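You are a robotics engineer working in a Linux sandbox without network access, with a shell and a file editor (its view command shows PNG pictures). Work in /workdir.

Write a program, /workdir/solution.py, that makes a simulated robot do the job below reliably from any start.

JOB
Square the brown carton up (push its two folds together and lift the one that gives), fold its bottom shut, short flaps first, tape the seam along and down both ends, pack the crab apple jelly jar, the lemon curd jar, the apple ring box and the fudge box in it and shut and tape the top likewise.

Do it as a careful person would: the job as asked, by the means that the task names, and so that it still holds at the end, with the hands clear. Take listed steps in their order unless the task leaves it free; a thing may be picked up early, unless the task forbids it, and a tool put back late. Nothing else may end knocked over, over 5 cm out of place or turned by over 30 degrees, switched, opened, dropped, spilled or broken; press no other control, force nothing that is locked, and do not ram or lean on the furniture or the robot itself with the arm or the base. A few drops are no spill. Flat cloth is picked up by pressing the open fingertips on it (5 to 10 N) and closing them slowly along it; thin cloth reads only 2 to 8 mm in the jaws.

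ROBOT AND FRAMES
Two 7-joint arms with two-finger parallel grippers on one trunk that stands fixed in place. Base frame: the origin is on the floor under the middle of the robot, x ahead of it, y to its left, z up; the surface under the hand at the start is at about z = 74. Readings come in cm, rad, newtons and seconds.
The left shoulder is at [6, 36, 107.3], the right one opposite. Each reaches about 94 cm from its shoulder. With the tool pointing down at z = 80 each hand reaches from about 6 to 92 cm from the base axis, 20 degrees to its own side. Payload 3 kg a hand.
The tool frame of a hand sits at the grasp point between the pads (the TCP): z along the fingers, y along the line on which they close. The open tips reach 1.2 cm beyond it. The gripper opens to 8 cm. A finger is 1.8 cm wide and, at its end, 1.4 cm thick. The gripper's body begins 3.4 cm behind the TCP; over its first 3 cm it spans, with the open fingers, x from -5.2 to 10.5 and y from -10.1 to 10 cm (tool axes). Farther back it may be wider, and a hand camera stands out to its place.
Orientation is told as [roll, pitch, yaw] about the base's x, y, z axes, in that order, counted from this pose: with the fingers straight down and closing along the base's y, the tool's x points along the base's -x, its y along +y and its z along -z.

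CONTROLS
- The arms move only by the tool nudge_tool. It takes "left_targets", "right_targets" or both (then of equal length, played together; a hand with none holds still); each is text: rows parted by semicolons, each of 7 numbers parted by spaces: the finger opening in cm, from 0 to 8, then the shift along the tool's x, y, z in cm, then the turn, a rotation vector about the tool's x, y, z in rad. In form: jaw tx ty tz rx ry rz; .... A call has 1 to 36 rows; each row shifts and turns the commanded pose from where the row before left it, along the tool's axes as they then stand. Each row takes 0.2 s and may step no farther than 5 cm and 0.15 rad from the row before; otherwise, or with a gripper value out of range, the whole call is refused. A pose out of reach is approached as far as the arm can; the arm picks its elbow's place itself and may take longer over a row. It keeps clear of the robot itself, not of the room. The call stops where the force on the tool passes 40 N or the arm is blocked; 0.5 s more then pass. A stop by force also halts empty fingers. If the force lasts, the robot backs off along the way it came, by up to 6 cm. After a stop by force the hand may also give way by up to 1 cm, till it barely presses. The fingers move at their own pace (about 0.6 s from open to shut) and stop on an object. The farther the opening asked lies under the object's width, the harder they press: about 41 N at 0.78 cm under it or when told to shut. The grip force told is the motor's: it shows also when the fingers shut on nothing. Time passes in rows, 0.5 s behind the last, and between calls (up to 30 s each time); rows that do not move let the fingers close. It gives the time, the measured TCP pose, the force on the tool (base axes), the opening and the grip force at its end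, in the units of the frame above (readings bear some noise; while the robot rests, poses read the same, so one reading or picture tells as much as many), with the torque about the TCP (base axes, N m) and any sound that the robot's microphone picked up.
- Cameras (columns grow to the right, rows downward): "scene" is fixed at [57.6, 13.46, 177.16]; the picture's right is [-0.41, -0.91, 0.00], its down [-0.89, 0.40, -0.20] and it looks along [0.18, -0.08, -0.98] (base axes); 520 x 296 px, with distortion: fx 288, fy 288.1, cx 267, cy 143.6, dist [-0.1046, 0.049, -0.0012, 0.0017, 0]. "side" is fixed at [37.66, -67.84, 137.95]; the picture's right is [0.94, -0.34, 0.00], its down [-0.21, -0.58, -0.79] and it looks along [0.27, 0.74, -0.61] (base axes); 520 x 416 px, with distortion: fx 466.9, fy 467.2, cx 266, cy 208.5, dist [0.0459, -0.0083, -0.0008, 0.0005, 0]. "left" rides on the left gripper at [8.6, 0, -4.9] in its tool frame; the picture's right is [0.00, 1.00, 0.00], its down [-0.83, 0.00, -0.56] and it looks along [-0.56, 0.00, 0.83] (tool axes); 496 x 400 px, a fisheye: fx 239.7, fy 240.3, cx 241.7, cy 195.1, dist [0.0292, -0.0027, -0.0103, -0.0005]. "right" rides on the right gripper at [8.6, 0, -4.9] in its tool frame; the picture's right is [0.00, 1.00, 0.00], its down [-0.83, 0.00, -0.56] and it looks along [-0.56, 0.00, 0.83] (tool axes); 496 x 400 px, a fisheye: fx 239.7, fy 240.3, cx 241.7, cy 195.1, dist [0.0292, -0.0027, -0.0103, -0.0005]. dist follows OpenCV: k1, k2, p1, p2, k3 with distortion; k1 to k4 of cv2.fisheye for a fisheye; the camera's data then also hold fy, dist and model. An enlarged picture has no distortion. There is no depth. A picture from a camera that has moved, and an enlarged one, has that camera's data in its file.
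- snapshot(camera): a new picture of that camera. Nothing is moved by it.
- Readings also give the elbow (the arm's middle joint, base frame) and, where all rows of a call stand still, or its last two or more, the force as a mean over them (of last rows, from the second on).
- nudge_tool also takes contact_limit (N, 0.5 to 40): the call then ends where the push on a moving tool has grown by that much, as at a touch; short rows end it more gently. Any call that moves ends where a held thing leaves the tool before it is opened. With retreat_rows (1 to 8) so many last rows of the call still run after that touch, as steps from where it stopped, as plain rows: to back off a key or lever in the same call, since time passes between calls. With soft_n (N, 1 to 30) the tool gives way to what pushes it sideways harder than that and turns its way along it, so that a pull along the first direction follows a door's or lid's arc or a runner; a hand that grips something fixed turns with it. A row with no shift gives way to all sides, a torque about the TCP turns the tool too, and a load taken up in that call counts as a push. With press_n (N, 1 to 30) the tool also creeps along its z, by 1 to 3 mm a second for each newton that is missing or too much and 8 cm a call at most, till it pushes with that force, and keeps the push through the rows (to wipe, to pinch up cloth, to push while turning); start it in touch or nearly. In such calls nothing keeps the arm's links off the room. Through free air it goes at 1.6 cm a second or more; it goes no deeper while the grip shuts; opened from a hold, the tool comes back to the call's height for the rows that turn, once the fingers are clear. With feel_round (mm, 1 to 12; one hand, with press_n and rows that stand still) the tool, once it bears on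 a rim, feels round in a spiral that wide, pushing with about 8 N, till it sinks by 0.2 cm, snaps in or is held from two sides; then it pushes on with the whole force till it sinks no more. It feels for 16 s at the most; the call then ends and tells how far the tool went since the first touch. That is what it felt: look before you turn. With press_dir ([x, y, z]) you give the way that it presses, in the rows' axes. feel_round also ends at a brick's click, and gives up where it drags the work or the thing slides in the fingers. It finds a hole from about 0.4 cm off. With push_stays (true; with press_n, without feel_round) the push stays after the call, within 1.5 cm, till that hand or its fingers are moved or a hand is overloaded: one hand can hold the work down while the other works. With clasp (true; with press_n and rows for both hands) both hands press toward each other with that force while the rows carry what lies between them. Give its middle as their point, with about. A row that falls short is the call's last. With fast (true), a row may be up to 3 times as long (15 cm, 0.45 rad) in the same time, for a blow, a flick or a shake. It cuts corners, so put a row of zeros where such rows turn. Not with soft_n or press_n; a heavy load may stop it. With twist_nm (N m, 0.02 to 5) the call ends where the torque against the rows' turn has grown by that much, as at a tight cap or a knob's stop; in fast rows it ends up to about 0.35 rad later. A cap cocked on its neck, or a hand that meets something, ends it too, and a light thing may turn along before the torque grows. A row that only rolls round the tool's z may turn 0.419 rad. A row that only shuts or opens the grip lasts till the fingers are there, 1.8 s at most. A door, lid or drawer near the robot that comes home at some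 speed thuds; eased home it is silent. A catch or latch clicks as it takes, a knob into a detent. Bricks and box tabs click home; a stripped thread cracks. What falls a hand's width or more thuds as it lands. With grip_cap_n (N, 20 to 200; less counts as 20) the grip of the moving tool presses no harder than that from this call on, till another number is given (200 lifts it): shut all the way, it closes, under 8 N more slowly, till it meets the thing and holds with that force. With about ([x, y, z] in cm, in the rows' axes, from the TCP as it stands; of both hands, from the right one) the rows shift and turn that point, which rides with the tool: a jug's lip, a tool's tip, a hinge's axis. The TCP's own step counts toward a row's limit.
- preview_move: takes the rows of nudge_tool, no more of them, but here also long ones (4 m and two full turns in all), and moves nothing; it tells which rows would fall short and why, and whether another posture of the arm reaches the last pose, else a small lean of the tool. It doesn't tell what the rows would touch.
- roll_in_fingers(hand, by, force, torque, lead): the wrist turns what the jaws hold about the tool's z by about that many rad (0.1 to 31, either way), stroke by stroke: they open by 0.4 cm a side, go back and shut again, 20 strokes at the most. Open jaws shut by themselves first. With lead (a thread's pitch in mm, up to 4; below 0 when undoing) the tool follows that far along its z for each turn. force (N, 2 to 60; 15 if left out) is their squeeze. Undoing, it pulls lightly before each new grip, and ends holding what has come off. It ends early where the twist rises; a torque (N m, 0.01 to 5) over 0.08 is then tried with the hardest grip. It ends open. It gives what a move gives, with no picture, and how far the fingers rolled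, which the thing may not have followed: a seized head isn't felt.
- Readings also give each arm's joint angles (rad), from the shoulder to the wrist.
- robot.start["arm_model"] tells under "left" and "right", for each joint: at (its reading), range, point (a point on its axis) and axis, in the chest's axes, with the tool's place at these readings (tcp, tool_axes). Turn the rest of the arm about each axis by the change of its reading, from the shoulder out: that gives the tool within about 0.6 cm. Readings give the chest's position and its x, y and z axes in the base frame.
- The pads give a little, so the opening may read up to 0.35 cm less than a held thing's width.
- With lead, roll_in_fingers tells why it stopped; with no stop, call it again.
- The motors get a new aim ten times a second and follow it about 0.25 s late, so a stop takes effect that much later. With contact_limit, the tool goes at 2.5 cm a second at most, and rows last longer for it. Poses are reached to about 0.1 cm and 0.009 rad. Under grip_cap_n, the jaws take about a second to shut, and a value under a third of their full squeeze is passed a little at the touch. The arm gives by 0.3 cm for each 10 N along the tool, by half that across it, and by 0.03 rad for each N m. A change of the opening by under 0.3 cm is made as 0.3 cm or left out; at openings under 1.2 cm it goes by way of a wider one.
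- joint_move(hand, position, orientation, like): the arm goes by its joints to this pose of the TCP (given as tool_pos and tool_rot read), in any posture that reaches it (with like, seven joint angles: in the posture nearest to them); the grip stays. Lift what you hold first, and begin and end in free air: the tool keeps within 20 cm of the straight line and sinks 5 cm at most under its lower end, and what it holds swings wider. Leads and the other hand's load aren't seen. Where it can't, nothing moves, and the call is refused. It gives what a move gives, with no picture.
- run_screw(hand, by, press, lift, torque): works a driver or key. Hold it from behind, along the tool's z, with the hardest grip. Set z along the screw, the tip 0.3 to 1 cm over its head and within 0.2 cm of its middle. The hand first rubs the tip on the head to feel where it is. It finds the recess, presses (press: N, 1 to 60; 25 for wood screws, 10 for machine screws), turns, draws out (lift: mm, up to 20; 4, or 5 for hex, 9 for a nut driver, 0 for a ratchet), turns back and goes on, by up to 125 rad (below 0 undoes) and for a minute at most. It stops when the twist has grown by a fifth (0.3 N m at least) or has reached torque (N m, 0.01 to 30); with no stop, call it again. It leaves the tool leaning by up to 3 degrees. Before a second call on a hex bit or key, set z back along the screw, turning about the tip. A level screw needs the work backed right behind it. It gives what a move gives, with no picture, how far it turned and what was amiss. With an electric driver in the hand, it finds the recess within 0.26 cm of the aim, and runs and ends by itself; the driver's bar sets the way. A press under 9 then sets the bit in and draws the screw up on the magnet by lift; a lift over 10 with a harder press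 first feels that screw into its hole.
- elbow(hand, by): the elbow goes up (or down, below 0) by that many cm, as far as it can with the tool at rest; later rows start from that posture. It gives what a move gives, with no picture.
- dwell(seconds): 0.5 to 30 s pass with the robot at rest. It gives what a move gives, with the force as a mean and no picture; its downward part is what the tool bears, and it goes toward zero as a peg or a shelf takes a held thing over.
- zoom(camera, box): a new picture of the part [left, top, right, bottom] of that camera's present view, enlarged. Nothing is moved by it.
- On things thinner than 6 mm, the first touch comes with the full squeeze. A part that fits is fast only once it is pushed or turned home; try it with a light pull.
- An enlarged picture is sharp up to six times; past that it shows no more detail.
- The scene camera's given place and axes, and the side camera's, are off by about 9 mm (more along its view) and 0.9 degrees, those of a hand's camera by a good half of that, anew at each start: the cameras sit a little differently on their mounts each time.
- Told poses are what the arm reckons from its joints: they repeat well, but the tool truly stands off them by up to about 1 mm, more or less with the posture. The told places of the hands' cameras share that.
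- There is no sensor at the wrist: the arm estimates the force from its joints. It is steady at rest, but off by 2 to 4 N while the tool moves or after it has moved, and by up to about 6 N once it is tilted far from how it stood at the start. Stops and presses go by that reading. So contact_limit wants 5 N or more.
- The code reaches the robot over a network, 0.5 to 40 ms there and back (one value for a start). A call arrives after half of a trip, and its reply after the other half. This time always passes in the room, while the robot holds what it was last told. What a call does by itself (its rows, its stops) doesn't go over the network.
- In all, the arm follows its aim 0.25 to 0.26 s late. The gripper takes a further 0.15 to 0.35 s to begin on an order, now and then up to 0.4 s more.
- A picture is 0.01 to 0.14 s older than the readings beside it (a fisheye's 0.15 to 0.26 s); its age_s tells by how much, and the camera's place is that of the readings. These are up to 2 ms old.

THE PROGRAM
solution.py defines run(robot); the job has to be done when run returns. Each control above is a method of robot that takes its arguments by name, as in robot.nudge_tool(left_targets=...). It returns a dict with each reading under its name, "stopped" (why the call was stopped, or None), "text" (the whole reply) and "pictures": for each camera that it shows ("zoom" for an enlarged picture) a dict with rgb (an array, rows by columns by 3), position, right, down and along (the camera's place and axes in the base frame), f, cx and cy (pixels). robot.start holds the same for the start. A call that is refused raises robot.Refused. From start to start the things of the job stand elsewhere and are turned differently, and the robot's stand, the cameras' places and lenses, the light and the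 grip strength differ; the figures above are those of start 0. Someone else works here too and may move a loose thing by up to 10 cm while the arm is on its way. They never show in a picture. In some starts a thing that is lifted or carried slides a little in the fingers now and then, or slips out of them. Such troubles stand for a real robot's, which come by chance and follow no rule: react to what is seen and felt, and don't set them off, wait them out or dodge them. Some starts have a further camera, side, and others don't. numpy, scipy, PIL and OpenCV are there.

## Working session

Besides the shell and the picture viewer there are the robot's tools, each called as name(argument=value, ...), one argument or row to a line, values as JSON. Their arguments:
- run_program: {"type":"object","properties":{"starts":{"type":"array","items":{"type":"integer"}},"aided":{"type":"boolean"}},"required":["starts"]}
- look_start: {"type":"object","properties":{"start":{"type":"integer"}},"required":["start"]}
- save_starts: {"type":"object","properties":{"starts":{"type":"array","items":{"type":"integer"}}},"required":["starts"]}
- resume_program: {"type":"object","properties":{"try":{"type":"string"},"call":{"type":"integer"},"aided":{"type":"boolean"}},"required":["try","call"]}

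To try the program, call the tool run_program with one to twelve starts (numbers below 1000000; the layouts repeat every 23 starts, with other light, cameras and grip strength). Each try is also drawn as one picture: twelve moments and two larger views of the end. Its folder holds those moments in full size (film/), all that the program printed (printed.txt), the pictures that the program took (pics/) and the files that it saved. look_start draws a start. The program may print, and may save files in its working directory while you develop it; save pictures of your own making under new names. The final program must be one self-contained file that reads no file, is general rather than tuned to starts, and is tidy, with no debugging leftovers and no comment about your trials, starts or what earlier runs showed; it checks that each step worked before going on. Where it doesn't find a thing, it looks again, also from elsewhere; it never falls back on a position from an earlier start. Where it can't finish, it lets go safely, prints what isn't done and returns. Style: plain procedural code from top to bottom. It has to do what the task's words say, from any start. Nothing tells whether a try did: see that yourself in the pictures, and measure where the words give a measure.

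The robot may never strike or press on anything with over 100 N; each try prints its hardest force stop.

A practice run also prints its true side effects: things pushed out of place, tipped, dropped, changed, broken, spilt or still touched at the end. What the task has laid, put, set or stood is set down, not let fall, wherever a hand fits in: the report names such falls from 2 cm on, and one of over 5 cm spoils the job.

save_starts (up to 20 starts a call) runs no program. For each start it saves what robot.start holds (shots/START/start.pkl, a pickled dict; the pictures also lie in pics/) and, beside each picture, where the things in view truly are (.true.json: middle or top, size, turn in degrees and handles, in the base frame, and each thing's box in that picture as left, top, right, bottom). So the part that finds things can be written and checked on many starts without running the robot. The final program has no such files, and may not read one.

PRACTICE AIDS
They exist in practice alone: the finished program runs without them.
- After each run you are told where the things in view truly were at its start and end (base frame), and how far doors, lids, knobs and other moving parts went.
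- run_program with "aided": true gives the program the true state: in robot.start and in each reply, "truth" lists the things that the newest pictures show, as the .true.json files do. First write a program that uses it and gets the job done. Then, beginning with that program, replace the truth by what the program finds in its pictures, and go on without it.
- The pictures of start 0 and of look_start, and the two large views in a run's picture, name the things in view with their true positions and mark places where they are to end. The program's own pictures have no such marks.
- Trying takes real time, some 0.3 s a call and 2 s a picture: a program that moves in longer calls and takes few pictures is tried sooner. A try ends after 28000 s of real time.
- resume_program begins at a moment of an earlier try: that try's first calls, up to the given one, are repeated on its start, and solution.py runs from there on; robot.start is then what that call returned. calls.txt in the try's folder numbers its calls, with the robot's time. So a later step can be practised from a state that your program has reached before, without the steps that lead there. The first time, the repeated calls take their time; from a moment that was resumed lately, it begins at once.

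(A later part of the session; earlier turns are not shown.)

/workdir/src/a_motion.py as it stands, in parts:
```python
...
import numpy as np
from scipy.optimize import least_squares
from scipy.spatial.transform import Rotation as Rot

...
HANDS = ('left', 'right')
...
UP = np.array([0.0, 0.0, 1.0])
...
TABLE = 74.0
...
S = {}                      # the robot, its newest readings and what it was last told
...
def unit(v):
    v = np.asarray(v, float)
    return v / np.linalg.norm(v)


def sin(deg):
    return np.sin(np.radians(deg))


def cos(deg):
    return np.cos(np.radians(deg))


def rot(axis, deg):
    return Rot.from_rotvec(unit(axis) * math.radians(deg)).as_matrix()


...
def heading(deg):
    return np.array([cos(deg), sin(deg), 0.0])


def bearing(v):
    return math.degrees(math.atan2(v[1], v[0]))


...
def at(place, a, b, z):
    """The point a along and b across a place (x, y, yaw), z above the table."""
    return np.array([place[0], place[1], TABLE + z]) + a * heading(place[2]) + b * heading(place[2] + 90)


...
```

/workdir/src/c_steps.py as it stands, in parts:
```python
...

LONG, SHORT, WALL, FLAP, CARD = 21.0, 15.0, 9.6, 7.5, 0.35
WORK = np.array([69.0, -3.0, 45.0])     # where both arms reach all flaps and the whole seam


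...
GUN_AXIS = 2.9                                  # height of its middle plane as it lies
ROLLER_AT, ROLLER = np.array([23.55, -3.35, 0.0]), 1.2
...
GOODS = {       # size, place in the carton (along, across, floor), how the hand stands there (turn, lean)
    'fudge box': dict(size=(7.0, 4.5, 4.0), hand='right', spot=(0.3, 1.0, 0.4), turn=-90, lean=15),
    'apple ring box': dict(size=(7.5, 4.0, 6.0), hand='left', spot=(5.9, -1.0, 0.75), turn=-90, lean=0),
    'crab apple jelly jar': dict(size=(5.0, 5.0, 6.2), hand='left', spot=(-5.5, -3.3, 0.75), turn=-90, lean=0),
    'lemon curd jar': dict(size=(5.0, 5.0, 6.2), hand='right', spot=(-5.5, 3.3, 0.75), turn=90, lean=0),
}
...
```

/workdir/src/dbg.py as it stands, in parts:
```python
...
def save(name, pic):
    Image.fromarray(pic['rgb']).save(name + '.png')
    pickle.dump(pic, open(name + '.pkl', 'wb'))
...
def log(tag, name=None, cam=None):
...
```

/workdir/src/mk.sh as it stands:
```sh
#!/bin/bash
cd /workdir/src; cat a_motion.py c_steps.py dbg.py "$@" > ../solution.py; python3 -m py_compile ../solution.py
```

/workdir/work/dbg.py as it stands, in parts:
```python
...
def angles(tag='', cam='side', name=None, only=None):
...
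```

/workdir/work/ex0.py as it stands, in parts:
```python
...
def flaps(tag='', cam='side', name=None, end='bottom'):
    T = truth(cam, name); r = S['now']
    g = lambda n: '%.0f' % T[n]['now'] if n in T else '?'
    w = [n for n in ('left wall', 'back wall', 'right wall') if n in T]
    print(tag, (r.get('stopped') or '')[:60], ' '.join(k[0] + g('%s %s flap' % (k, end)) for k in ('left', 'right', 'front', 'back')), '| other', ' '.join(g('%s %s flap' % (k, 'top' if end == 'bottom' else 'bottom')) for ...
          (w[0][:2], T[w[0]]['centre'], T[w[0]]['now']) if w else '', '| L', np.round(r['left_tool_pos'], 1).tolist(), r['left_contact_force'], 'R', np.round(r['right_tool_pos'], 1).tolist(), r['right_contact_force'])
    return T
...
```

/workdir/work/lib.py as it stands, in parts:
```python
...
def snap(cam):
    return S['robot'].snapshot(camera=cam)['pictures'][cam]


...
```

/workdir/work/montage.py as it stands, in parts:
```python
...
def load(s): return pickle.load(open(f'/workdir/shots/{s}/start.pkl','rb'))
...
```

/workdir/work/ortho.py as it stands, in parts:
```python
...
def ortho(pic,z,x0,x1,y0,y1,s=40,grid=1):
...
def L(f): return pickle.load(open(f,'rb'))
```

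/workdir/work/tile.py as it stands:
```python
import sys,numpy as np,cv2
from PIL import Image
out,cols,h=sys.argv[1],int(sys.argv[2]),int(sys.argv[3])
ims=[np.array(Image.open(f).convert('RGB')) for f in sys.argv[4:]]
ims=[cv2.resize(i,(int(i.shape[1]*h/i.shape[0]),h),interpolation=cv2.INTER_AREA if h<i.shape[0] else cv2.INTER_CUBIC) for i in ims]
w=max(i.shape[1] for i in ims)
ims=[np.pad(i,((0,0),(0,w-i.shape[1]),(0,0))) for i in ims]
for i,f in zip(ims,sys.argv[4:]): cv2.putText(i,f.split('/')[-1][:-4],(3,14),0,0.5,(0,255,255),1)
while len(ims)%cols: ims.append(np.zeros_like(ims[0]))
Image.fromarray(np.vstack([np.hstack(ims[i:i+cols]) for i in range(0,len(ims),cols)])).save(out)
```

```bash
cd /workdir; cat work/lay.py; ls shots/0 shots/0/pics; python3 -c "
import json
T=json.load(open('shots/0/pics/'+[f for f in sorted(__import__('os').listdir('shots/0/pics')) if f.endswith('scene.true.json')][0]))
for t in (T if isinstance(T,list) else T.get('things',T)): print(t)
"; cat work/kin.py; cat work/col.py
```

```text
import json,glob,numpy as np,math
LAY={}
for s in range(23):
    T={}
    for f in glob.glob(f'/workdir/shots/{s}/pics/*.true.json'):
        for t in json.load(open(f))['things']: T[t['name']]=t
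    LAY[s]=T
if __name__=='__main__':
  for s,T in LAY.items():
    c=T['brown carton']; a=math.radians(c['yaw']); d=np.array([math.cos(a),math.sin(a)]); mid=np.array(c['centre'][:2])+7.5*d
    f=lambda n:'%3.0f,%3.0f'%tuple(T[n]['centre'][:2]) if n in T else '   ?   '
    print('%2d mid %3.0f,%3.0f yaw %4.0f | crab'%(s,*mid,c['yaw']),f('crab apple jelly jar'),'apple',f('apple ring box'),'lemon',f('lemon curd jar'),'fudge',f('fudge box'),'gun',f('red tape gun'),T.get('red tape gun',{}).get('yaw'), [n for n in T if not any(k in n for k in('carton','jar','box','gun'))])
shots/0:
pics
start.pkl

shots/0/pics:
000_left.json
000_left.png
000_left.true.json
000_right.json
000_right.png
000_right.true.json
000_scene.json
000_scene.png
000_scene.true.json
000_side.json
000_side.png
000_side.true.json
{'name': 'crab apple jelly jar', 'centre': [55.9, 22.4, 77.1], 'size': [5.0, 5.0, 6.2], 'yaw': -130.0, 'tilt': 0, 'foot_top_z': [74.0, 80.2], 'box': [235, 211, 251, 227]}
{'name': 'brown carton inside', 'top': [68.8, 12.5, 81.8], 'size': [19.8, 13.8], 'yaw': -90.0}
{'name': 'lemon curd jar', 'centre': [70.3, -16.9, 77.1], 'size': [5.0, 5.0, 6.2], 'yaw': 107.0, 'tilt': 0, 'foot_top_z': [74.0, 80.2], 'box': [321, 126, 339, 143]}
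{'name': 'apple ring box', 'centre': [77.2, 29.0, 77.0], 'size': [7.5, 4.0, 6.0], 'yaw': 180.0, 'tilt': 0, 'foot_top_z': [74.0, 80.0], 'box': [191, 156, 213, 182]}
{'name': 'fudge box', 'centre': [67.6, -27.2, 76.0], 'size': [7.0, 4.5, 4.0], 'yaw': -27.0, 'tilt': 0, 'foot_top_z': [74.0, 78.0], 'box': [350, 120, 365, 137]}
{'name': 'brown carton right bottom flap', 'centre': [64.8, -5.5, 74.4], 'handles': [[61.8, -3.1, 74.4]], 'moves': 'turns', 'axis': [0.0, 1.0, -0.03], 'pivot': [68.6, -5.5, 74.4], 'now': -0.0, 'shut_open': [90.0, 0.0]}
{'name': 'brown carton back bottom flap', 'centre': [64.4, -2.5, 75.1], 'handles': [[61.4, -5.9, 75.1]], 'moves': 'turns', 'axis': [0.0, -1.0, 0.0], 'pivot': [68.2, -2.5, 75.1], 'now': 0.0, 'shut_open': [90.0, 0.0], 'box': [269, 146, 330, 189]}
{'name': 'brown carton left bottom flap', 'centre': [64.8, 15.5, 74.8], 'handles': [[61.8, 13.1, 74.9]], 'moves': 'turns', 'axis': [0.0, -1.0, 0.03], 'pivot': [68.6, 15.5, 74.8], 'now': 0.0, 'shut_open': [90.0, 0.0], 'box': [230, 168, 276, 205]}
{'name': 'brown carton front bottom flap', 'centre': [64.4, 12.5, 74.2], 'handles': [[61.4, 15.9, 74.2]], 'moves': 'turns', 'axis': [0.0, 1.0, 0.0], 'pivot': [68.2, 12.5, 74.2], 'now': 0.0, 'shut_open': [90.0, 0.0], 'box': [238, 169, 285, 206]}
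{'name': 'brown carton back wall', 'centre': [73.0, -2.5, 75.1], 'moves': 'turns', 'axis': [-1.0, 0.0, 0.0], 'pivot': [73.0, -13.0, 74.9], 'now': 178.0, 'shut_open': [90.0, 0.0], 'box': [257, 121, 322, 169]}
{'name': 'brown carton left wall', 'centre': [73.0, 15.5, 74.8], 'moves': 'turns', 'axis': [-1.0, 0.0, 0.0], 'pivot': [73.0, 8.0, 74.9], 'now': 2.0, 'shut_open': [90.0, 0.0], 'box': [218, 145, 267, 186]}
{'name': 'brown carton right top flap', 'centre': [81.2, -5.5, 74.4], 'handles': [[84.2, -5.5, 74.4]], 'moves': 'turns', 'axis': [0.0, -1.0, 0.03], 'pivot': [77.4, -5.5, 74.4], 'now': -0.0, 'shut_open': [90.0, 0.0]}
{'name': 'brown carton back top flap', 'centre': [81.6, -2.5, 75.1], 'handles': [[84.6, -2.5, 75.1]], 'moves': 'turns', 'axis': [0.0, 1.0, 0.0], 'pivot': [77.8, -2.5, 75.1], 'now': 0.0, 'shut_open': [90.0, 0.0], 'box': [249, 104, 310, 144]}
{'name': 'red tape gun', 'centre': [72.9, 43.8, 76.9], 'size': [30.7, 12.5, 5.8], 'yaw': 0.0, 'tilt': 0, 'foot_top_z': [74.0, 79.8], 'handles': [[63.5, 42.1, 76.9]], 'box': [143, 150, 191, 239]}
{'name': 'brown carton left top flap', 'centre': [81.2, 15.5, 74.8], 'handles': [[84.2, 15.5, 74.8]], 'moves': 'turns', 'axis': [0.0, 1.0, -0.03], 'pivot': [77.4, 15.5, 74.8], 'now': 0.0, 'shut_open': [90.0, 0.0], 'box': [212, 128, 256, 162]}
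{'name': 'brown carton front top flap', 'centre': [81.6, 12.5, 74.2], 'handles': [[84.6, 12.5, 74.2]], 'moves': 'turns', 'axis': [0.0, -1.0, 0.0], 'pivot': [77.8, 12.5, 74.2], 'now': 0.0, 'shut_open': [90.0, 0.0], 'box': [211, 126, 257, 145]}
"""offline arm model"""
import pickle
from lib import *
_st = pickle.load(open('/workdir/shots/0/start.pkl', 'rb'))
AM = _st['arm_model']; CH = np.array([0, 0, 107.31])
def _rv(a, t):
    K = np.array([[0, -a[2], a[1]], [a[2], 0, -a[0]], [-a[1], a[0], 0]])
    return np.eye(3) + math.sin(t) * K + (1 - math.cos(t)) * K @ K
_M = {h: dict(at=np.array(m['at']), ax=[unit(a) for a in m['axis']], pt=np.array(m['point']), tcp=np.array(m['tcp']), R=np.array(m['tool_axes']).T, rng=np.array(m['range'])) for h, m in AM.items()}
def fk(h, q):
    m = _M[h]; R = np.eye(3); t = np.zeros(3); P = []; A = []
    for i in range(7):
        P.append(R @ m['pt'][i] + t + CH); A.append(R @ m['ax'][i])
        Ri = _rv(m['ax'][i], q[i] - m['at'][i])
        t = R @ (m['pt'][i] - Ri @ m['pt'][i]) + t; R = R @ Ri
    return R @ m['tcp'] + t + CH, R @ m['R'], np.array(P), np.array(A)
def margin(h, q):
    r = _M[h]['rng']; return np.minimum(q - r[:, 0], r[:, 1] - q)
def ik(h, p, R, q0=None, it=150, centre=0.05):
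    m = _M[h]; q = (m['at'] if q0 is None else np.array(q0, float)).copy(); r = m['rng']
    for k in range(it):
        pp, RR, P, A = fk(h, q)
        e = np.r_[(p - pp) / 30, Rot.from_matrix(R @ RR.T).as_rotvec()]
        J = np.vstack([np.cross(A, pp - P).T / 30, A.T])
        Ji = J.T @ np.linalg.inv(J @ J.T + 1e-3 * np.eye(6))
        g = np.exp(-(q - r[:, 0]) / 0.3) - np.exp(-(r[:, 1] - q) / 0.3)
        g[2] -= 0.03 * q[2]
        dq = Ji @ e + (np.eye(7) - Ji @ J) @ g * (centre * 10 if k < it - 15 else 0)
        n = np.abs(dq).max()
        q = np.clip(q + dq * min(1, 0.25 / (n + 1e-9)), r[:, 0], r[:, 1])
        if n < 1e-4: break
    pp, RR, P, A = fk(h, q)
    return q, np.linalg.norm(p - pp) + 30 * Rot.from_matrix(R @ RR.T).magnitude()
def track(h, poses, q0=None, verbose=True):
    q = q0; out = []
    for i, (p, R) in enumerate(poses):
        q, e = ik(h, np.array(p, float), R, q, it=150 if i == 0 else 40)
        P = fk(h, q)[2]
        if verbose: print(np.round(p, 1), 'q', np.round(q, 2), 'err %.1f' % e, 'm %.2f' % margin(h, q).min(), 'elbow', np.round(P[3]), 'wrist', np.round(P[4]))
        out.append((q, e))
    return out


def _box(x, y, z, yaw=0):
    lo, hi = np.array([x, y, z], float).T
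    return (lo + hi) / 2, (hi - lo) / 2, rot([0, 0, 1], yaw)
def hand_boxes(jaw, BUMP):
    j = jaw / 2
    return {'f1': _box((-.9, .9), (j, j + 1.4), (-3.4, 1.2)), 'f2': _box((-.9, .9), (-j - 1.4, -j), (-3.4, 1.2)),
            'f1b': _box((-1.05, 1.05), (j, j + 2.6), (-3.4, -1.5)), 'f2b': _box((-1.05, 1.05), (-j - 2.6, -j), (-3.4, -1.5)),
            'body0': _box((-2.2, 2.2), (-10.1, 10.1), (-5.5, -3.4)), 'body': _box((-3.15, 3.15), (-10.1, 10.1), (-10.5, -5.5)),
            'dark': _box((-5.2, -3), (-1.6, 1.6), (-8.5, -4.3)), 'cam': _box((7.3, 10.5), (-1.3, 1.3), (-8.5, -4.7)), 'arm': _box((3, 8), (-1, 1), (-9.5, -7.5)),
            'l7a': _box((-4.4, 4.4), (-2, 2), (-17, -10.5)), 'l7b': _box((-2, 2), (-4.4, 4.4), (-17, -10.5)), 'l7c': _box((-3.3, 3.3), (-3.3, 3.3), (-17, -10.5)),
            'bump': _box((-9.2, 0), (-2.5, 2.5), (-16.5, -12), BUMP), 'l6': _box((-4.5, 4.5), (-4.5, 4.5), (-28, -17))}
_G = np.array([[a, b, c] for a in np.linspace(-1, 1, 5) for b in np.linspace(-1, 1, 9) for c in np.linspace(-1, 1, 5) if max(abs(a), abs(b), abs(c)) == 1])
def placed(boxes, p, R):
    return {k: (p + R @ Q @ c, h, R @ Q) for k, (c, h, Q) in boxes.items()}
def clearance(A, Bx):
    best = (99, '', '')
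    for ka, a in A.items():
        for kb, b in Bx.items():
            if np.linalg.norm(a[0] - b[0]) - np.linalg.norm(a[1]) - np.linalg.norm(b[1]) > best[0]: continue
            for u, v in ((a, b), (b, a)):
                q = np.abs((u[0] + (_G * u[1]) @ u[2].T - v[0]) @ v[2]) - v[1]
                d = (np.linalg.norm(np.maximum(q, 0), axis=1) + np.minimum(q.max(1), 0)).min()
                if d < best[0]: best = (round(float(d), 2), ka, kb)
    return best
def hands_gap(l, r, jl=4, jr=4):
    return clearance(placed(hand_boxes(jl, -52), *l), placed(hand_boxes(jr, 52), *r))
```

```bash
cd /workdir/work; python3 lay.py; cat om2.py; cat ortho.py; python3 -c "import matplotlib; print(matplotlib.__version__)"
```

```text
from ortho import *
ims=[]
for s in range(23):
    st=pickle.load(open(f'/workdir/shots/{s}/start.pkl','rb')); P=st['pictures']
    sc=2.6; xs=np.arange(110,35,-1/sc); ys=np.arange(68,-68,-1/sc)
    Y,X=np.meshgrid(ys,xs); pts=np.dstack([X,Y,np.full_like(X,74)])
    out=np.zeros(X.shape+(3,),np.uint8)
    for c in ('side','scene'):
        if c not in P: continue
        p=P[c]; uv=project(p,pts).astype(np.float32); H,W=p['rgb'].shape[:2]
        cc=(pts-p['position'])@np.array([p['right'],p['down'],p['along']]).T
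        ok=(uv[...,0]>0)&(uv[...,0]<W-1)&(uv[...,1]>0)&(uv[...,1]<H-1)&(cc[...,2]>0)&(np.hypot(cc[...,0],cc[...,1])<1.3*cc[...,2])
        out[ok]=cv2.remap(p['rgb'],uv[...,0],uv[...,1],cv2.INTER_LINEAR)[ok]
    for x in (50,55): cv2.line(out,(0,int((110-x)*sc)),(999,int((110-x)*sc)),(255,0,0),1)
    for y in (-50,0,50): cv2.line(out,(int((68-y)*sc),0),(int((68-y)*sc),999),(0,255,255),1)
    cv2.putText(out,str(s),(3,14),0,0.5,(255,255,0),2); ims.append(out)
ims.append(0*ims[0])
Image.fromarray(np.vstack([np.hstack(ims[i:i+4]) for i in range(0,24,4)])).save('t.png')
import pickle,sys
from lib import *
from PIL import Image
def ortho(pic,z,x0,x1,y0,y1,s=40,grid=1):
    xs=np.arange(x0,x1,1/s); ys=np.arange(y1,y0,-1/s)
    X,Y=np.meshgrid(xs,ys)
    uv=project(pic,np.dstack([X,Y,np.full_like(X,z)])).astype(np.float32)
    im=cv2.remap(pic['rgb'],uv[...,0],uv[...,1],cv2.INTER_CUBIC)
    o=im.copy()
    for x in np.arange(math.ceil(x0),x1,grid):
        cv2.line(o,(int((x-x0)*s),0),(int((x-x0)*s),im.shape[0]),(0,255,255),1)
    for y in np.arange(math.ceil(y0),y1,grid):
        cv2.line(o,(0,int((y1-y)*s)),(im.shape[1],int((y1-y)*s)),(0,255,255),1)
    im=cv2.addWeighted(im,0.75,o,0.25,0)
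    for x in np.arange(math.ceil(x0),x1,grid*2): cv2.putText(im,str(int(x)),(int((x-x0)*s)+2,12),0,0.4,(255,255,255),1)
    for y in np.arange(math.ceil(y0),y1,grid*2): cv2.putText(im,str(int(y)),(2,int((y1-y)*s)-2),0,0.4,(255,255,255),1)
    return im
def L(f): return pickle.load(open(f,'rb'))Traceback (most recent call last):
  File "/workdir/work/lay.py", line 10, in <module>
    c=T['brown carton']; a=math.radians(c['yaw']); d=np.array([math.cos(a),math.sin(a)]); mid=np.array(c['centre'][:2])+7.5*d
      ~^^^^^^^^^^^^^^^^
KeyError: 'brown carton'
Traceback (most recent call last):
  File "<string>", line 1, in <module>
    import matplotlib; print(matplotlib.__version__)
    ^^^^^^^^^^^^^^^^^
ModuleNotFoundError: No module named 'matplotlib'
```

```bash
cd /workdir; python3 work/tile.py /tmp/a.png 4 330 shots/0/pics/000_left.png shots/0/pics/000_right.png shots/1/pics/000_left.png shots/1/pics/000_right.png shots/2/pics/000_left.png shots/2/pics/000_right.png shots/3/pics/000_left.png shots/3/pics/000_right.png shots/4/pics/000_left.png shots/4/pics/000_right.png shots/5/pics/000_left.png shots/5/pics/000_right.png
```

```text
(no output)
```

View /tmp/a.png

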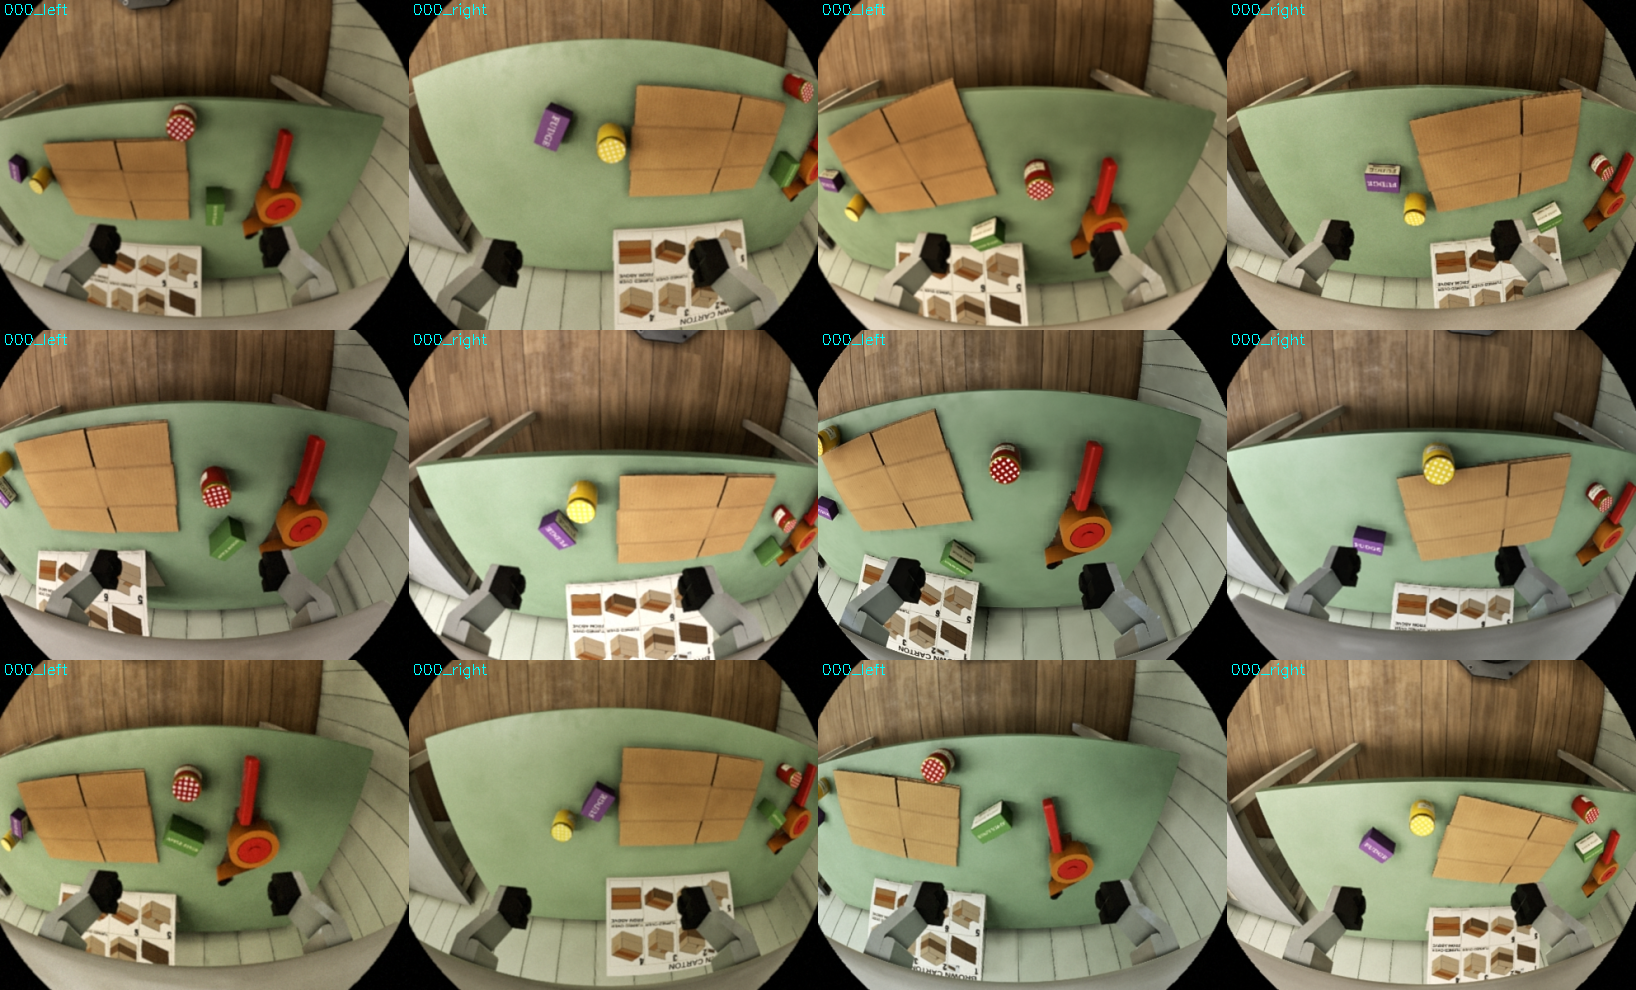

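```bash
cd /workdir
ls runs/055_start42/pics | tail -8; for f in $(ls runs/055_start42/pics/*zoom*.json | head -1); do cat $f; done; echo; cat shots/0/pics/000_left.json; echo; python3 -c "
from PIL import Image; import glob
for f in glob.glob('runs/0*/pics/*zoom*.png')[:400:25]: print(f, Image.open(f).size)
import pickle
st=pickle.load(open('shots/0/start.pkl','rb')); print(st.keys()); print({k:v for k,v in st['pictures']['left'].items() if k!='rgb'})
"; ls runs/0*/*.pkl | head -30; du -sh runs; df -h /workdir | tail -1
```

```text
442_side.json
442_side.png
444_left.json
444_left.png
445_side.json
445_side.png
446_zoom.json
446_zoom.png
{"position": [2.23, -123.87, 175.2], "right": [0.8706, -0.4921, 0.0], "down": [-0.2697, -0.4771, -0.8365], "along": [0.4116, 0.7282, -0.548], "f": 1628.7, "cx": 280.2, "cy": 186.9, "age_s": 0.09}
{"position": [43.0, 24.9, 109.13], "right": [0.0011, 1.0, -0.0007], "down": [0.8268, -0.0005, 0.5625], "along": [0.5625, -0.0012, -0.8268], "f": 239.7, "cx": 241.7, "cy": 195.1, "fy": 240.3, "dist": [0.0292, -0.0027, -0.0103, -0.0005], "model": "fisheye", "age_s": 0.163}
runs/042_start42/pics/244_zoom.png (520, 417)
runs/007_start19/pics/015_zoom.png (496, 496)
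dict_keys(['stopped', 'text', 'time', 'left_tool_pos', 'left_tool_rot', 'left_contact_force', 'left_moment', 'left_finger_gap', 'left_grip_force', 'left_joint angles', 'left_elbow', 'right_tool_pos', 'right_tool_rot', 'right_contact_force', 'right_moment', 'right_finger_gap', 'right_grip_force', 'right_joint angles', 'right_elbow', 'chest position', 'chest axes', 'pictures', 'arm_model'])
{'position': array([ 43.  ,  24.9 , 109.13]), 'right': array([ 1.1e-03,  1.0e+00, -7.0e-04]), 'down': array([ 8.268e-01, -5.000e-04,  5.625e-01]), 'along': array([ 0.5625, -0.0012, -0.8268]), 'f': 239.7, 'cx': 241.7, 'cy': 195.1, 'fy': 240.3, 'dist': array([ 0.0292, -0.0027, -0.0103, -0.0005]), 'model': 'fisheye', 'age_s': 0.163}
runs/003_start0/card.pkl
runs/003_start0/card2.pkl
runs/003_start0/card2_z.pkl
runs/003_start0/gun_head_z.pkl
runs/003_start0/gun_top.pkl
runs/003_start0/gun_top_z.pkl
runs/004_start0/card3.pkl
runs/004_start0/g1.pkl
runs/004_start0/g1z.pkl
runs/004_start0/g1zz.pkl
runs/004_start0/g2.pkl
runs/004_start0/g2z.pkl
runs/004_start0/g3.pkl
runs/004_start0/g3z.pkl
runs/004_start0/g4.pkl
runs/004_start0/g4z.pkl
runs/004_start0/s.pkl
runs/005_start0/h0.pkl
runs/005_start0/h1.pkl
runs/005_start0/h2.pkl
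runs/005_start0/h3.pkl
runs/005_start0/hp0.pkl
runs/005_start0/hp1.pkl
runs/005_start0/hp2.pkl
runs/005_start0/hp3.pkl
runs/006_start19/a10.pkl
runs/006_start19/a20.pkl
runs/006_start19/a30.pkl
runs/006_start19/a40.pkl
runs/006_start19/a50.pkl
652M	runs
/dev/vda        252G  2.1G   80G   3% /
```

```bash
cd /workdir/work; python3 -c "
from ortho import *
p=L('../runs/003_start0/card2_z.pkl'); print(p['rgb'].shape,p['position'],p['f'])
p2=L('../runs/003_start0/card2.pkl'); print(p2['position'])
p3=L('../runs/004_start0/card3.pkl'); print(p3['position'])
a=ortho(p2,75.2,58,88,-16,26,s=24,grid=100); b=ortho(p3,75.2,58,88,-16,26,s=24,grid=100)
Image.fromarray(np.hstack([a,b])).save('/tmp/a.png')"; python3 tile.py /tmp/b.png 3 496 ../runs/003_start0/card2_z.png ../runs/004_start0/g1z.png ../runs/003_start0/gun_top.png
```

```text
(496, 496, 3) [ 68.3   -7.87 101.66] 205.2
[ 68.31  -7.86 101.69]
[ 37.66 -67.84 137.95]
```

View /tmp/a.png

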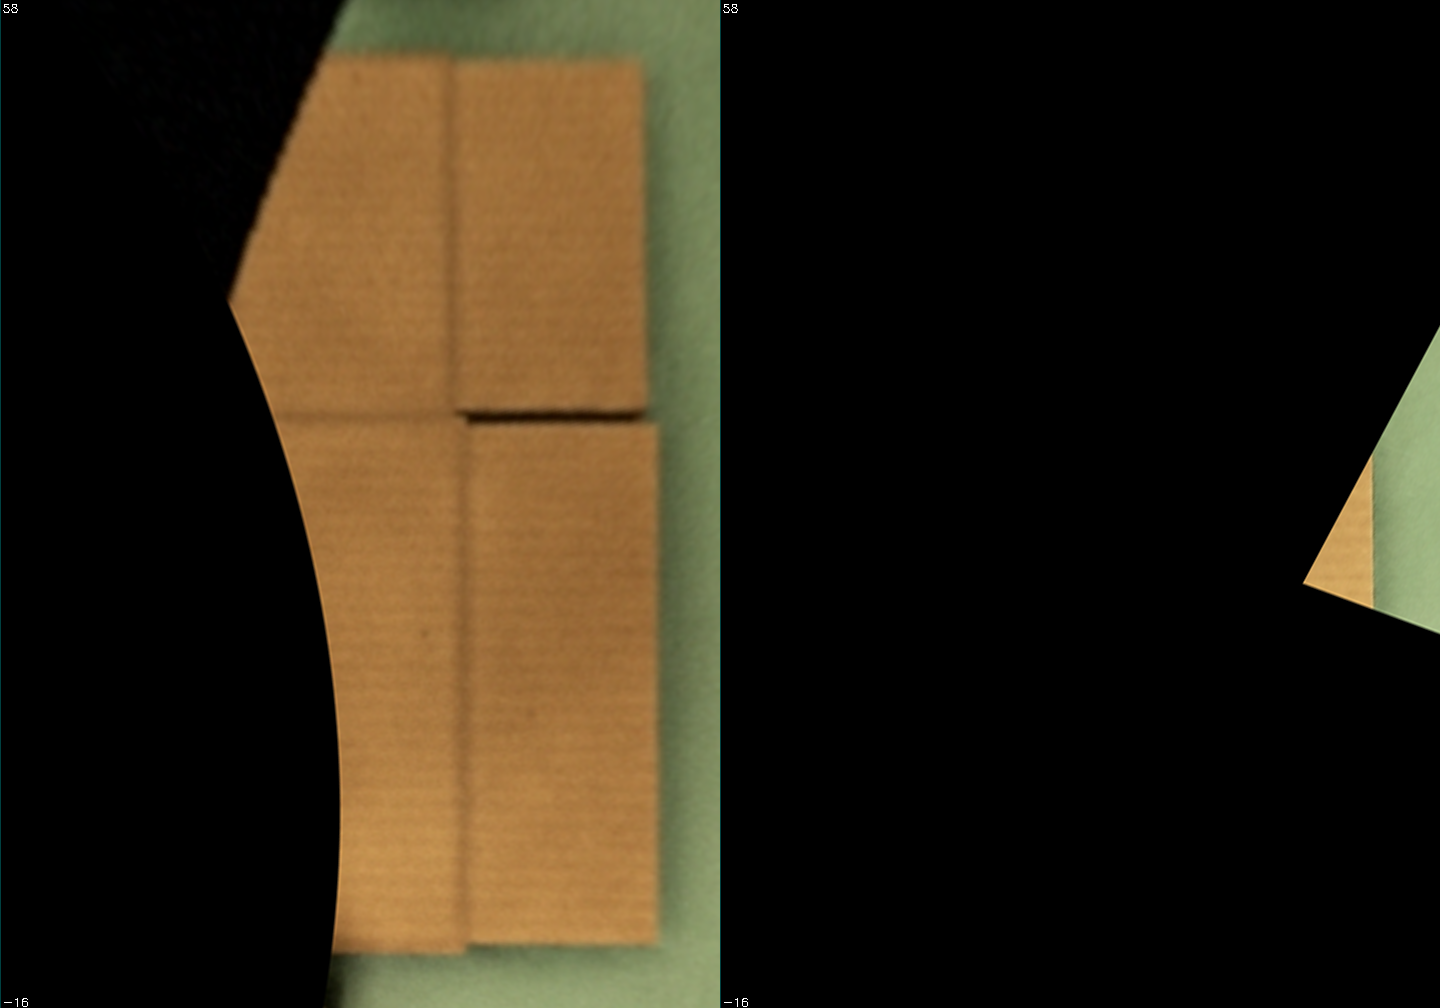

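View /tmp/b.png

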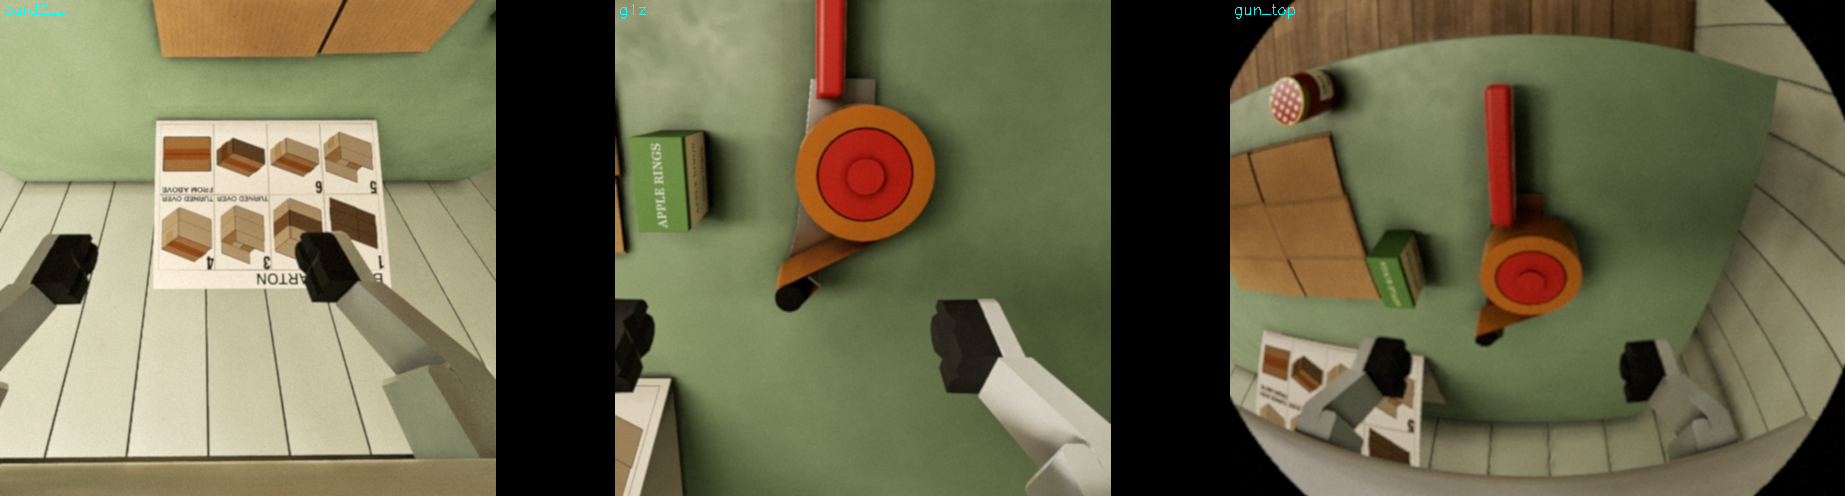

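```bash
mkdir -p /workdir/vis; cd /workdir; cat > src/b_vision.py <<'E'
# ---------------------------------------------------------------- pictures

FOCAL, CENTRE, SIZE = 280.0, np.array([400.0, 190.0]), (800, 350)
SIGHT = 13.0                # a view is aimed so far above its camera's axis, which keeps the fingers out of it
CAMERA_AT, CAMERA_TILT = np.array([8.6, 0.0, -4.9]), 34.0
PIXELS = np.dstack([*((np.mgrid[:SIZE[1], :SIZE[0]][::-1] - CENTRE[:, None, None]) / FOCAL), np.ones(SIZE[::-1])])
MOUNT = {hand: np.zeros(6) for hand in HANDS}       # by how much each camera is off its told place and axes


def make_view(hand, picture):
    """A hand camera's picture without its distortion, with its hues measured against the table's."""
    tilt = rot([1, 0, 0], SIGHT)
    ray = PIXELS @ tilt.T
    spread = np.hypot(ray[..., 0], ray[..., 1]) + 1e-9
    angle = np.arctan2(spread, ray[..., 2])
    scale = angle * np.polyval([*picture['dist'][::-1], 1], angle ** 2) / spread
    rgb = cv2.remap(picture['rgb'].astype(np.float32), np.float32(ray[..., 0] * scale * picture['f'] + picture['cx']),
                    np.float32(ray[..., 1] * scale * picture['fy'] + picture['cy']), cv2.INTER_CUBIC)
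    rgb = cv2.GaussianBlur(np.maximum(rgb, 0), (0, 0), 0.7)
    view = dict(hand=hand, rgb=rgb, eye=np.array(picture['position']),
                axes=tilt.T @ np.array([picture['right'], picture['down'], picture['along']]))
    level = np.log(cv2.GaussianBlur(rgb, (0, 0), 1.0) + 6)
    hue = level[..., [0, 2]] - level[..., [1]]
    x, y = on_plane(view, 0)
    green = (x > 58) & (x < 90) & (abs(y) < 55) & (hue.max(axis=2) < -0.05)
    if green.sum() > 3000:
        S['green', hand] = np.median(hue[green], axis=0)
    view['red'], view['blue'] = np.moveaxis(hue - S['green', hand], 2, 0)
    view['light'] = rgb.max(axis=2)
    return view


def camera(view, mount=None):
    mount = MOUNT[view['hand']] if mount is None else mount
    return view['eye'] + mount[:3] @ view['axes'], Rot.from_rotvec(np.radians(mount[3:])).as_matrix() @ view['axes']


def project(view, points, mount=None):
    eye, axes = camera(view, mount)
    seen = (points - eye) @ axes.T
    return seen[..., :2] / np.maximum(seen[..., 2:], 0.5) * FOCAL + CENTRE


def on_plane(view, height):
    """For each pixel, the x and y that it shows at a height over the table."""
    eye, axes = camera(view)
    ray = PIXELS @ axes
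    return np.moveaxis(eye[:2] + ray[..., :2] * (TABLE + height - eye[2]) / np.minimum(ray[..., 2:], -1e-3), 2, 0)


def sample(image, pixels):
    pixels = np.float32(pixels)
    return cv2.remap(np.float32(image), pixels[..., 0], pixels[..., 1], cv2.INTER_LINEAR)


# ---------------------------------------------------------------- models: lists of prisms, each as its two end faces

def block(origin, axes, *spans):
    (x0, x1), (y0, y1), (z0, z1) = spans
    return origin + np.array([[[x0, y0, z], [x1, y0, z], [x1, y1, z], [x0, y1, z]] for z in (z0, z1)]) @ np.array(axes)


def drum(origin, axes, centre, radius, span):
    ring = np.arange(0, 360, 18)
    return origin + np.array([np.column_stack([centre[0] + radius * cos(ring), centre[1] + radius * sin(ring), ring * 0 + z])
                              for z in span]) @ np.array(axes)


def footing(place):
    return at(place, 0, 0, 0), (heading(place[2]), heading(place[2] + 90), UP)


def carton_walls(origin, along, across, axis, flaps, under):
    """The walls round an axis, with the flaps at the axis' end and at its start folded in by their angles."""
    corners = [origin + a * LONG / 2 * along + b * SHORT / 2 * across for a, b in ((1, -1), (1, 1), (-1, 1), (-1, -1), (1, -1))]
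    solids = []
    for k, angle in enumerate(flaps):
        middle, run = (corners[k] + corners[k + 1]) / 2, unit(corners[k + 1] - corners[k])
        out = np.cross(run, axis)
        half, high = (LONG / 2, WALL / 2) if k % 2 else (SHORT / 2, WALL / 2 - STEP)
        solids.append(block(middle, (run, out, axis), (-half, half), (0, CARD), (-high, high)))
        for end, fold in ((axis, angle), (-axis, under)):
            solids.append(block(middle + high * end, (run, out * cos(fold) + end * sin(fold), end * cos(fold) - out * sin(fold)),
                                (SLOT - half, half - SLOT), (0, CARD), (0, FLAP)))
    return solids


def lying_carton(q):
    """The carton on a long wall: the place of its middle and the angle by which it is opened."""
    along = heading(q[2])
    across = UP * sin(q[3]) - along * cos(q[3])
    return carton_walls(at(q, 0, 0, CARD + SHORT / 2 * sin(q[3])), along, across, np.cross(along, UP), [0] * 4, 0)


def upright_carton(q, hinge):
    """The carton on its open or its shut flaps: its place, its skew and the angles of its upper flaps."""
    return carton_walls(at(q, 0, 0, hinge - WALL / 2), heading(q[2]), heading(q[2] + 90 + q[3]), UP, q[4:], 0 if hinge > WALL + 3 else 90)


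def good_model(q, size):
    if size[0] == size[1]:
        return [drum(*footing(q), (0, 0), size[0] / 2, (0, size[2]))]
    return [block(*footing(q), (-size[0] / 2, size[0] / 2), (-size[1] / 2, size[1] / 2), (0, size[2]))]


def gun_model(origin, axes):
    return [block(origin, axes, (-6, 7), (-1.1, 1.1), (-1.5, 1.5)), drum(origin, axes, (13.1, 2.6), 5.5, (-2.4, 2.4)),
            drum(origin, axes, (13.1, 2.6), 3.8, (-2.4, 2.5)), drum(origin, axes, ROLLER_AT, ROLLER, (-2.5, 2.5))]


def lying_gun(q):
    return gun_model(at(q, 0, 0, GUN_AXIS), footing(q)[1])


# ---------------------------------------------------------------- fitting models to views

def silhouette(view, solids, shrink=1):
    mask = np.zeros((SIZE[1] // shrink, SIZE[0] // shrink), np.uint8)
    for solid in solids:
        pixels = np.clip((project(view, solid.reshape(-1, 3)) + 0.5) / shrink - 0.5, -2000, 2000)
        cv2.fillConvexPoly(mask, cv2.convexHull(np.int32(pixels * 8)), 1, shift=3)
    return mask > 0


def cover(views, scores, model, q, steps):
    """Change the model's numbers in ever finer steps until its silhouettes cover the most score."""
    scores = [cv2.resize(np.float32(score), (SIZE[0] // 2, SIZE[1] // 2), interpolation=cv2.INTER_AREA) for score in scores]

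    def worth(numbers):
        solids = model(numbers)
        return sum(score[silhouette(view, solids, 2)].sum() for view, score in zip(views, scores))

    q = np.array(q, float)
    best = worth(q)
    for scale in (1, 0.5, 0.25, 0.12):
        for _ in range(8):
            before = best
            for change in np.vstack([np.diag(steps), -np.diag(steps)]) * scale:
                if change.any() and (value := worth(q + change)) > best:
                    q, best = q + change, value
            if best == before:
                break
    return q, best


def edge_points(view, solids):
    """Points on the edges that the view shows, as the two corners that they lie between and their share of the way."""
    corners = np.vstack([solid.reshape(-1, 3) for solid in solids])
    pairs, first = [], 0
    for solid in solids:
        n = solid.shape[1]
        pairs += [(first + face + k, first + face + (k + 1) % n) for face in (0, n) for k in range(n)]
        pairs += [(first + k, first + n + k) for k in range(n) if n == 4]
        first += 2 * n
    pairs = np.array(pairs)
    counts = np.rint(np.linalg.norm(corners[pairs[:, 0]] - corners[pairs[:, 1]], axis=1) / 0.8).astype(int)
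    share = np.concatenate([(np.arange(n) + 0.5) / max(n, 1) for n in counts])[:, None]
    start, end = np.repeat(pairs, counts, axis=0).T
    points = corners[start] * (1 - share) + corners[end] * share
    eye = camera(view)[0]
    pixels = project(view, points)
    seen = np.all((pixels > 12) & (pixels < np.array(SIZE) - 12), axis=1)
    for solid in solids:
        planes = ConvexHull(solid.reshape(-1, 3)).equations
        rate = (points - eye) @ planes[:, :3].T
        reach = -(planes[:, :3] @ eye + planes[:, 3] + 0.01) / np.where(abs(rate) < 1e-9, 1e-9, rate)
        seen &= np.where(rate < 0, reach, 0).max(axis=1) > np.where(rate >= 0, reach, 1).min(axis=1).clip(None, 1)
    return start[seen], end[seen], share[seen]


def edge_offsets(view, pixels, normals, sigma):
    """How far along its normal each point lies from the picture's edges nearby, and how sure that is."""
    offsets = np.arange(-math.ceil(2.5 * sigma) - 2, math.ceil(2.5 * sigma) + 3)
    line = pixels[:, None] + offsets[None, :, None] * normals[:, None]
    beside = 1.5 * normals[:, None, ::-1] * [1, -1]
    level = np.log(sum(sample(view['rgb'], line + k * beside) for k in (-1, 0, 1)) / 3 + 20)
    slope = level[:, 2:] - level[:, :-2]
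    mean = slope.mean(axis=2)
    strength = np.sqrt(mean ** 2 + 3 * ((slope - mean[..., None]) ** 2).sum(axis=2))
    before, here, after = strength[:, :-2], strength[:, 1:-1], strength[:, 2:]
    where = offsets[2:-2] + np.clip((before - after) / np.minimum(before - 2 * here + after, -1e-6) / 2, -0.5, 0.5)
    weight = ((here > before) & (here >= after)) * np.minimum(here / 0.25, 1) ** 2 * np.exp(-where ** 2 / (2 * sigma ** 2))
    total = weight.sum(axis=1)
    return (weight * where).sum(axis=1) / (total + 1e-9), total / (total + 0.15)


def fit_edges(views, model, q, doubt, sigmas=(4, 3, 2, 2, 1.4, 1.4, 1, 1), mount=None):
    """Move the model's edges onto those in the views; doubt tells how far each number may be off. Gives the share of edges found too."""
    q, start_q, doubt = np.array(q, float), np.array(q, float), np.array(doubt, float)
    for sigma in sigmas:
        variants = [q] + list(q + 0.01 * np.diag(doubt))
        corners = [np.vstack([solid.reshape(-1, 3) for solid in model(v)]) for v in variants]
        normal_matrix, right_side, found = np.eye(len(q)), (start_q - q) / doubt, []
        for view in views:
            start, end, share = edge_points(view, model(q))
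            if not len(start):
                continue
            pixels = np.array([project(view, c[start] * (1 - share) + c[end] * share, mount and mount(view, v))
                               for c, v in zip(corners, variants)])
            run = project(view, corners[0][start] * (0.99 - share) + corners[0][end] * (share + 0.01), mount and mount(view, q)) - pixels[0]
            normals = run[:, ::-1] * [1, -1] / (np.linalg.norm(run, axis=1, keepdims=True) + 1e-9)
            offset, sure = edge_offsets(view, pixels[0], normals, sigma)
            effect = ((pixels[1:] - pixels[0]) * normals).sum(axis=2) / 0.01
            normal_matrix += effect * sure @ effect.T / (3 * sigma) ** 2
            right_side += effect * sure @ offset / (3 * sigma) ** 2
            found.append(sure)
        q += np.linalg.solve(normal_matrix, right_side) * doubt
    return q, np.concatenate(found).mean() if found else 0.0


E
cat > vis/v.py <<'E'
import sys, pickle, json, glob, time
src=''.join(open('/workdir/src/'+f).read() for f in ('a_motion.py','b_vision.py'))
import os
for f in ('b2_find.py','c_steps.py'):
    if os.path.exists('/workdir/src/'+f): src+=open('/workdir/src/'+f).read()
exec(compile(src,'sol','exec'))
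from PIL import Image
np.set_printoptions(precision=2,suppress=True,linewidth=170)
def shot(s):
    st=pickle.load(open(f'/workdir/shots/{s}/start.pkl','rb'))
    T={}
    for f in glob.glob(f'/workdir/shots/{s}/pics/*.true.json'):
        for t in json.load(open(f))['things']: T[t['name'].replace('brown carton ','')]=t
    for h in HANDS: MOUNT[h][:]=0
    return [make_view(h,st['pictures'][h]) for h in HANDS],T
def flat_truth(T):
    if 'back wall' in T and 'left wall' in T:
        b,l=np.array(T['back wall']['centre']),np.array(T['left wall']['centre'])
        yaw=bearing(l-b); return np.array([*((b+l)/2-1.5*heading(yaw)*-1)[:2],yaw,2.0])
def draw(view,solids,k=2,crop=True,col=(0,255,255)):
    im=cv2.resize(np.clip(view['rgb'],0,255).astype(np.uint8),None,fx=k,fy=k,interpolation=cv2.INTER_CUBIC)
    if not solids: return im
    c=np.vstack([s.reshape(-1,3) for s in solids]); a,b,t=edge_points(view,solids)
    px=(project(view,c[a]*(1-t)+c[b]*t)+0.5)*k-0.5
    for p in px: cv2.circle(im,tuple(np.int32(p*8)),5,col,-1,cv2.LINE_AA,3)
    if crop and len(px):
        lo=np.maximum(px.min(0)-25,0).astype(int); hi=(px.max(0)+25).astype(int); im=im[lo[1]:hi[1],lo[0]:hi[0]]
    return im
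def sheet(ims,cols,name='/tmp/a.png',h=None,labels=None):
    if h: ims=[cv2.resize(i,(max(1,int(i.shape[1]*h/i.shape[0])),h),interpolation=cv2.INTER_AREA) for i in ims]
    H=max(i.shape[0] for i in ims); W=max(i.shape[1] for i in ims)
    out=np.zeros((H*math.ceil(len(ims)/cols),W*cols,3),np.uint8)
    for n,i in enumerate(ims):
        out[n//cols*H:n//cols*H+i.shape[0],n%cols*W:n%cols*W+i.shape[1]]=i
        if labels: cv2.putText(out,str(labels[n]),(n%cols*W+3,n//cols*H+14),0,0.5,(255,255,0),1)
    Image.fromarray(out).save(name)
E
python3 - <<'E'
import re
p='/workdir/src/a_motion.py'; s=open(p).read()
s=s.replace("from scipy.optimize import least_squares\n","from scipy.spatial import ConvexHull\n"); open(p,'w').write(s)
p='/workdir/src/c_steps.py'; s=open(p).read()
s=s.replace("LONG, SHORT, WALL, FLAP, CARD = 21.0, 15.0, 9.6, 7.5, 0.35\n","LONG, SHORT, WALL, FLAP, CARD = 21.0, 15.0, 9.6, 7.5, 0.35\nSTEP, SLOT = 0.4, 0.3\n"); open(p,'w').write(s)
E
cd vis; cat > t1.py <<'E'
from v import *
ims=[]
for s in (0,2):
    V,T=shot(s); q=flat_truth(T); print(q, T['brown carton']['centre'])
    g=T['red tape gun']; sol=lying_carton(q)+lying_gun([*g['handles'][0][:2],g['yaw']])
    for n in GOODS: sol+=good_model([*T[n]['centre'][:2],T[n]['yaw']],GOODS[n]['size'])
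    ims+=[draw(v,sol,2,False) for v in V]
sheet(ims[2:],1)
E
python3 t1.py
```

```text
Traceback (most recent call last):
  File "/workdir/vis/t1.py", line 4, in <module>
    V,T=shot(s); q=flat_truth(T); print(q, T['brown carton']['centre'])
                                           ~^^^^^^^^^^^^^^^^
KeyError: 'brown carton'
```

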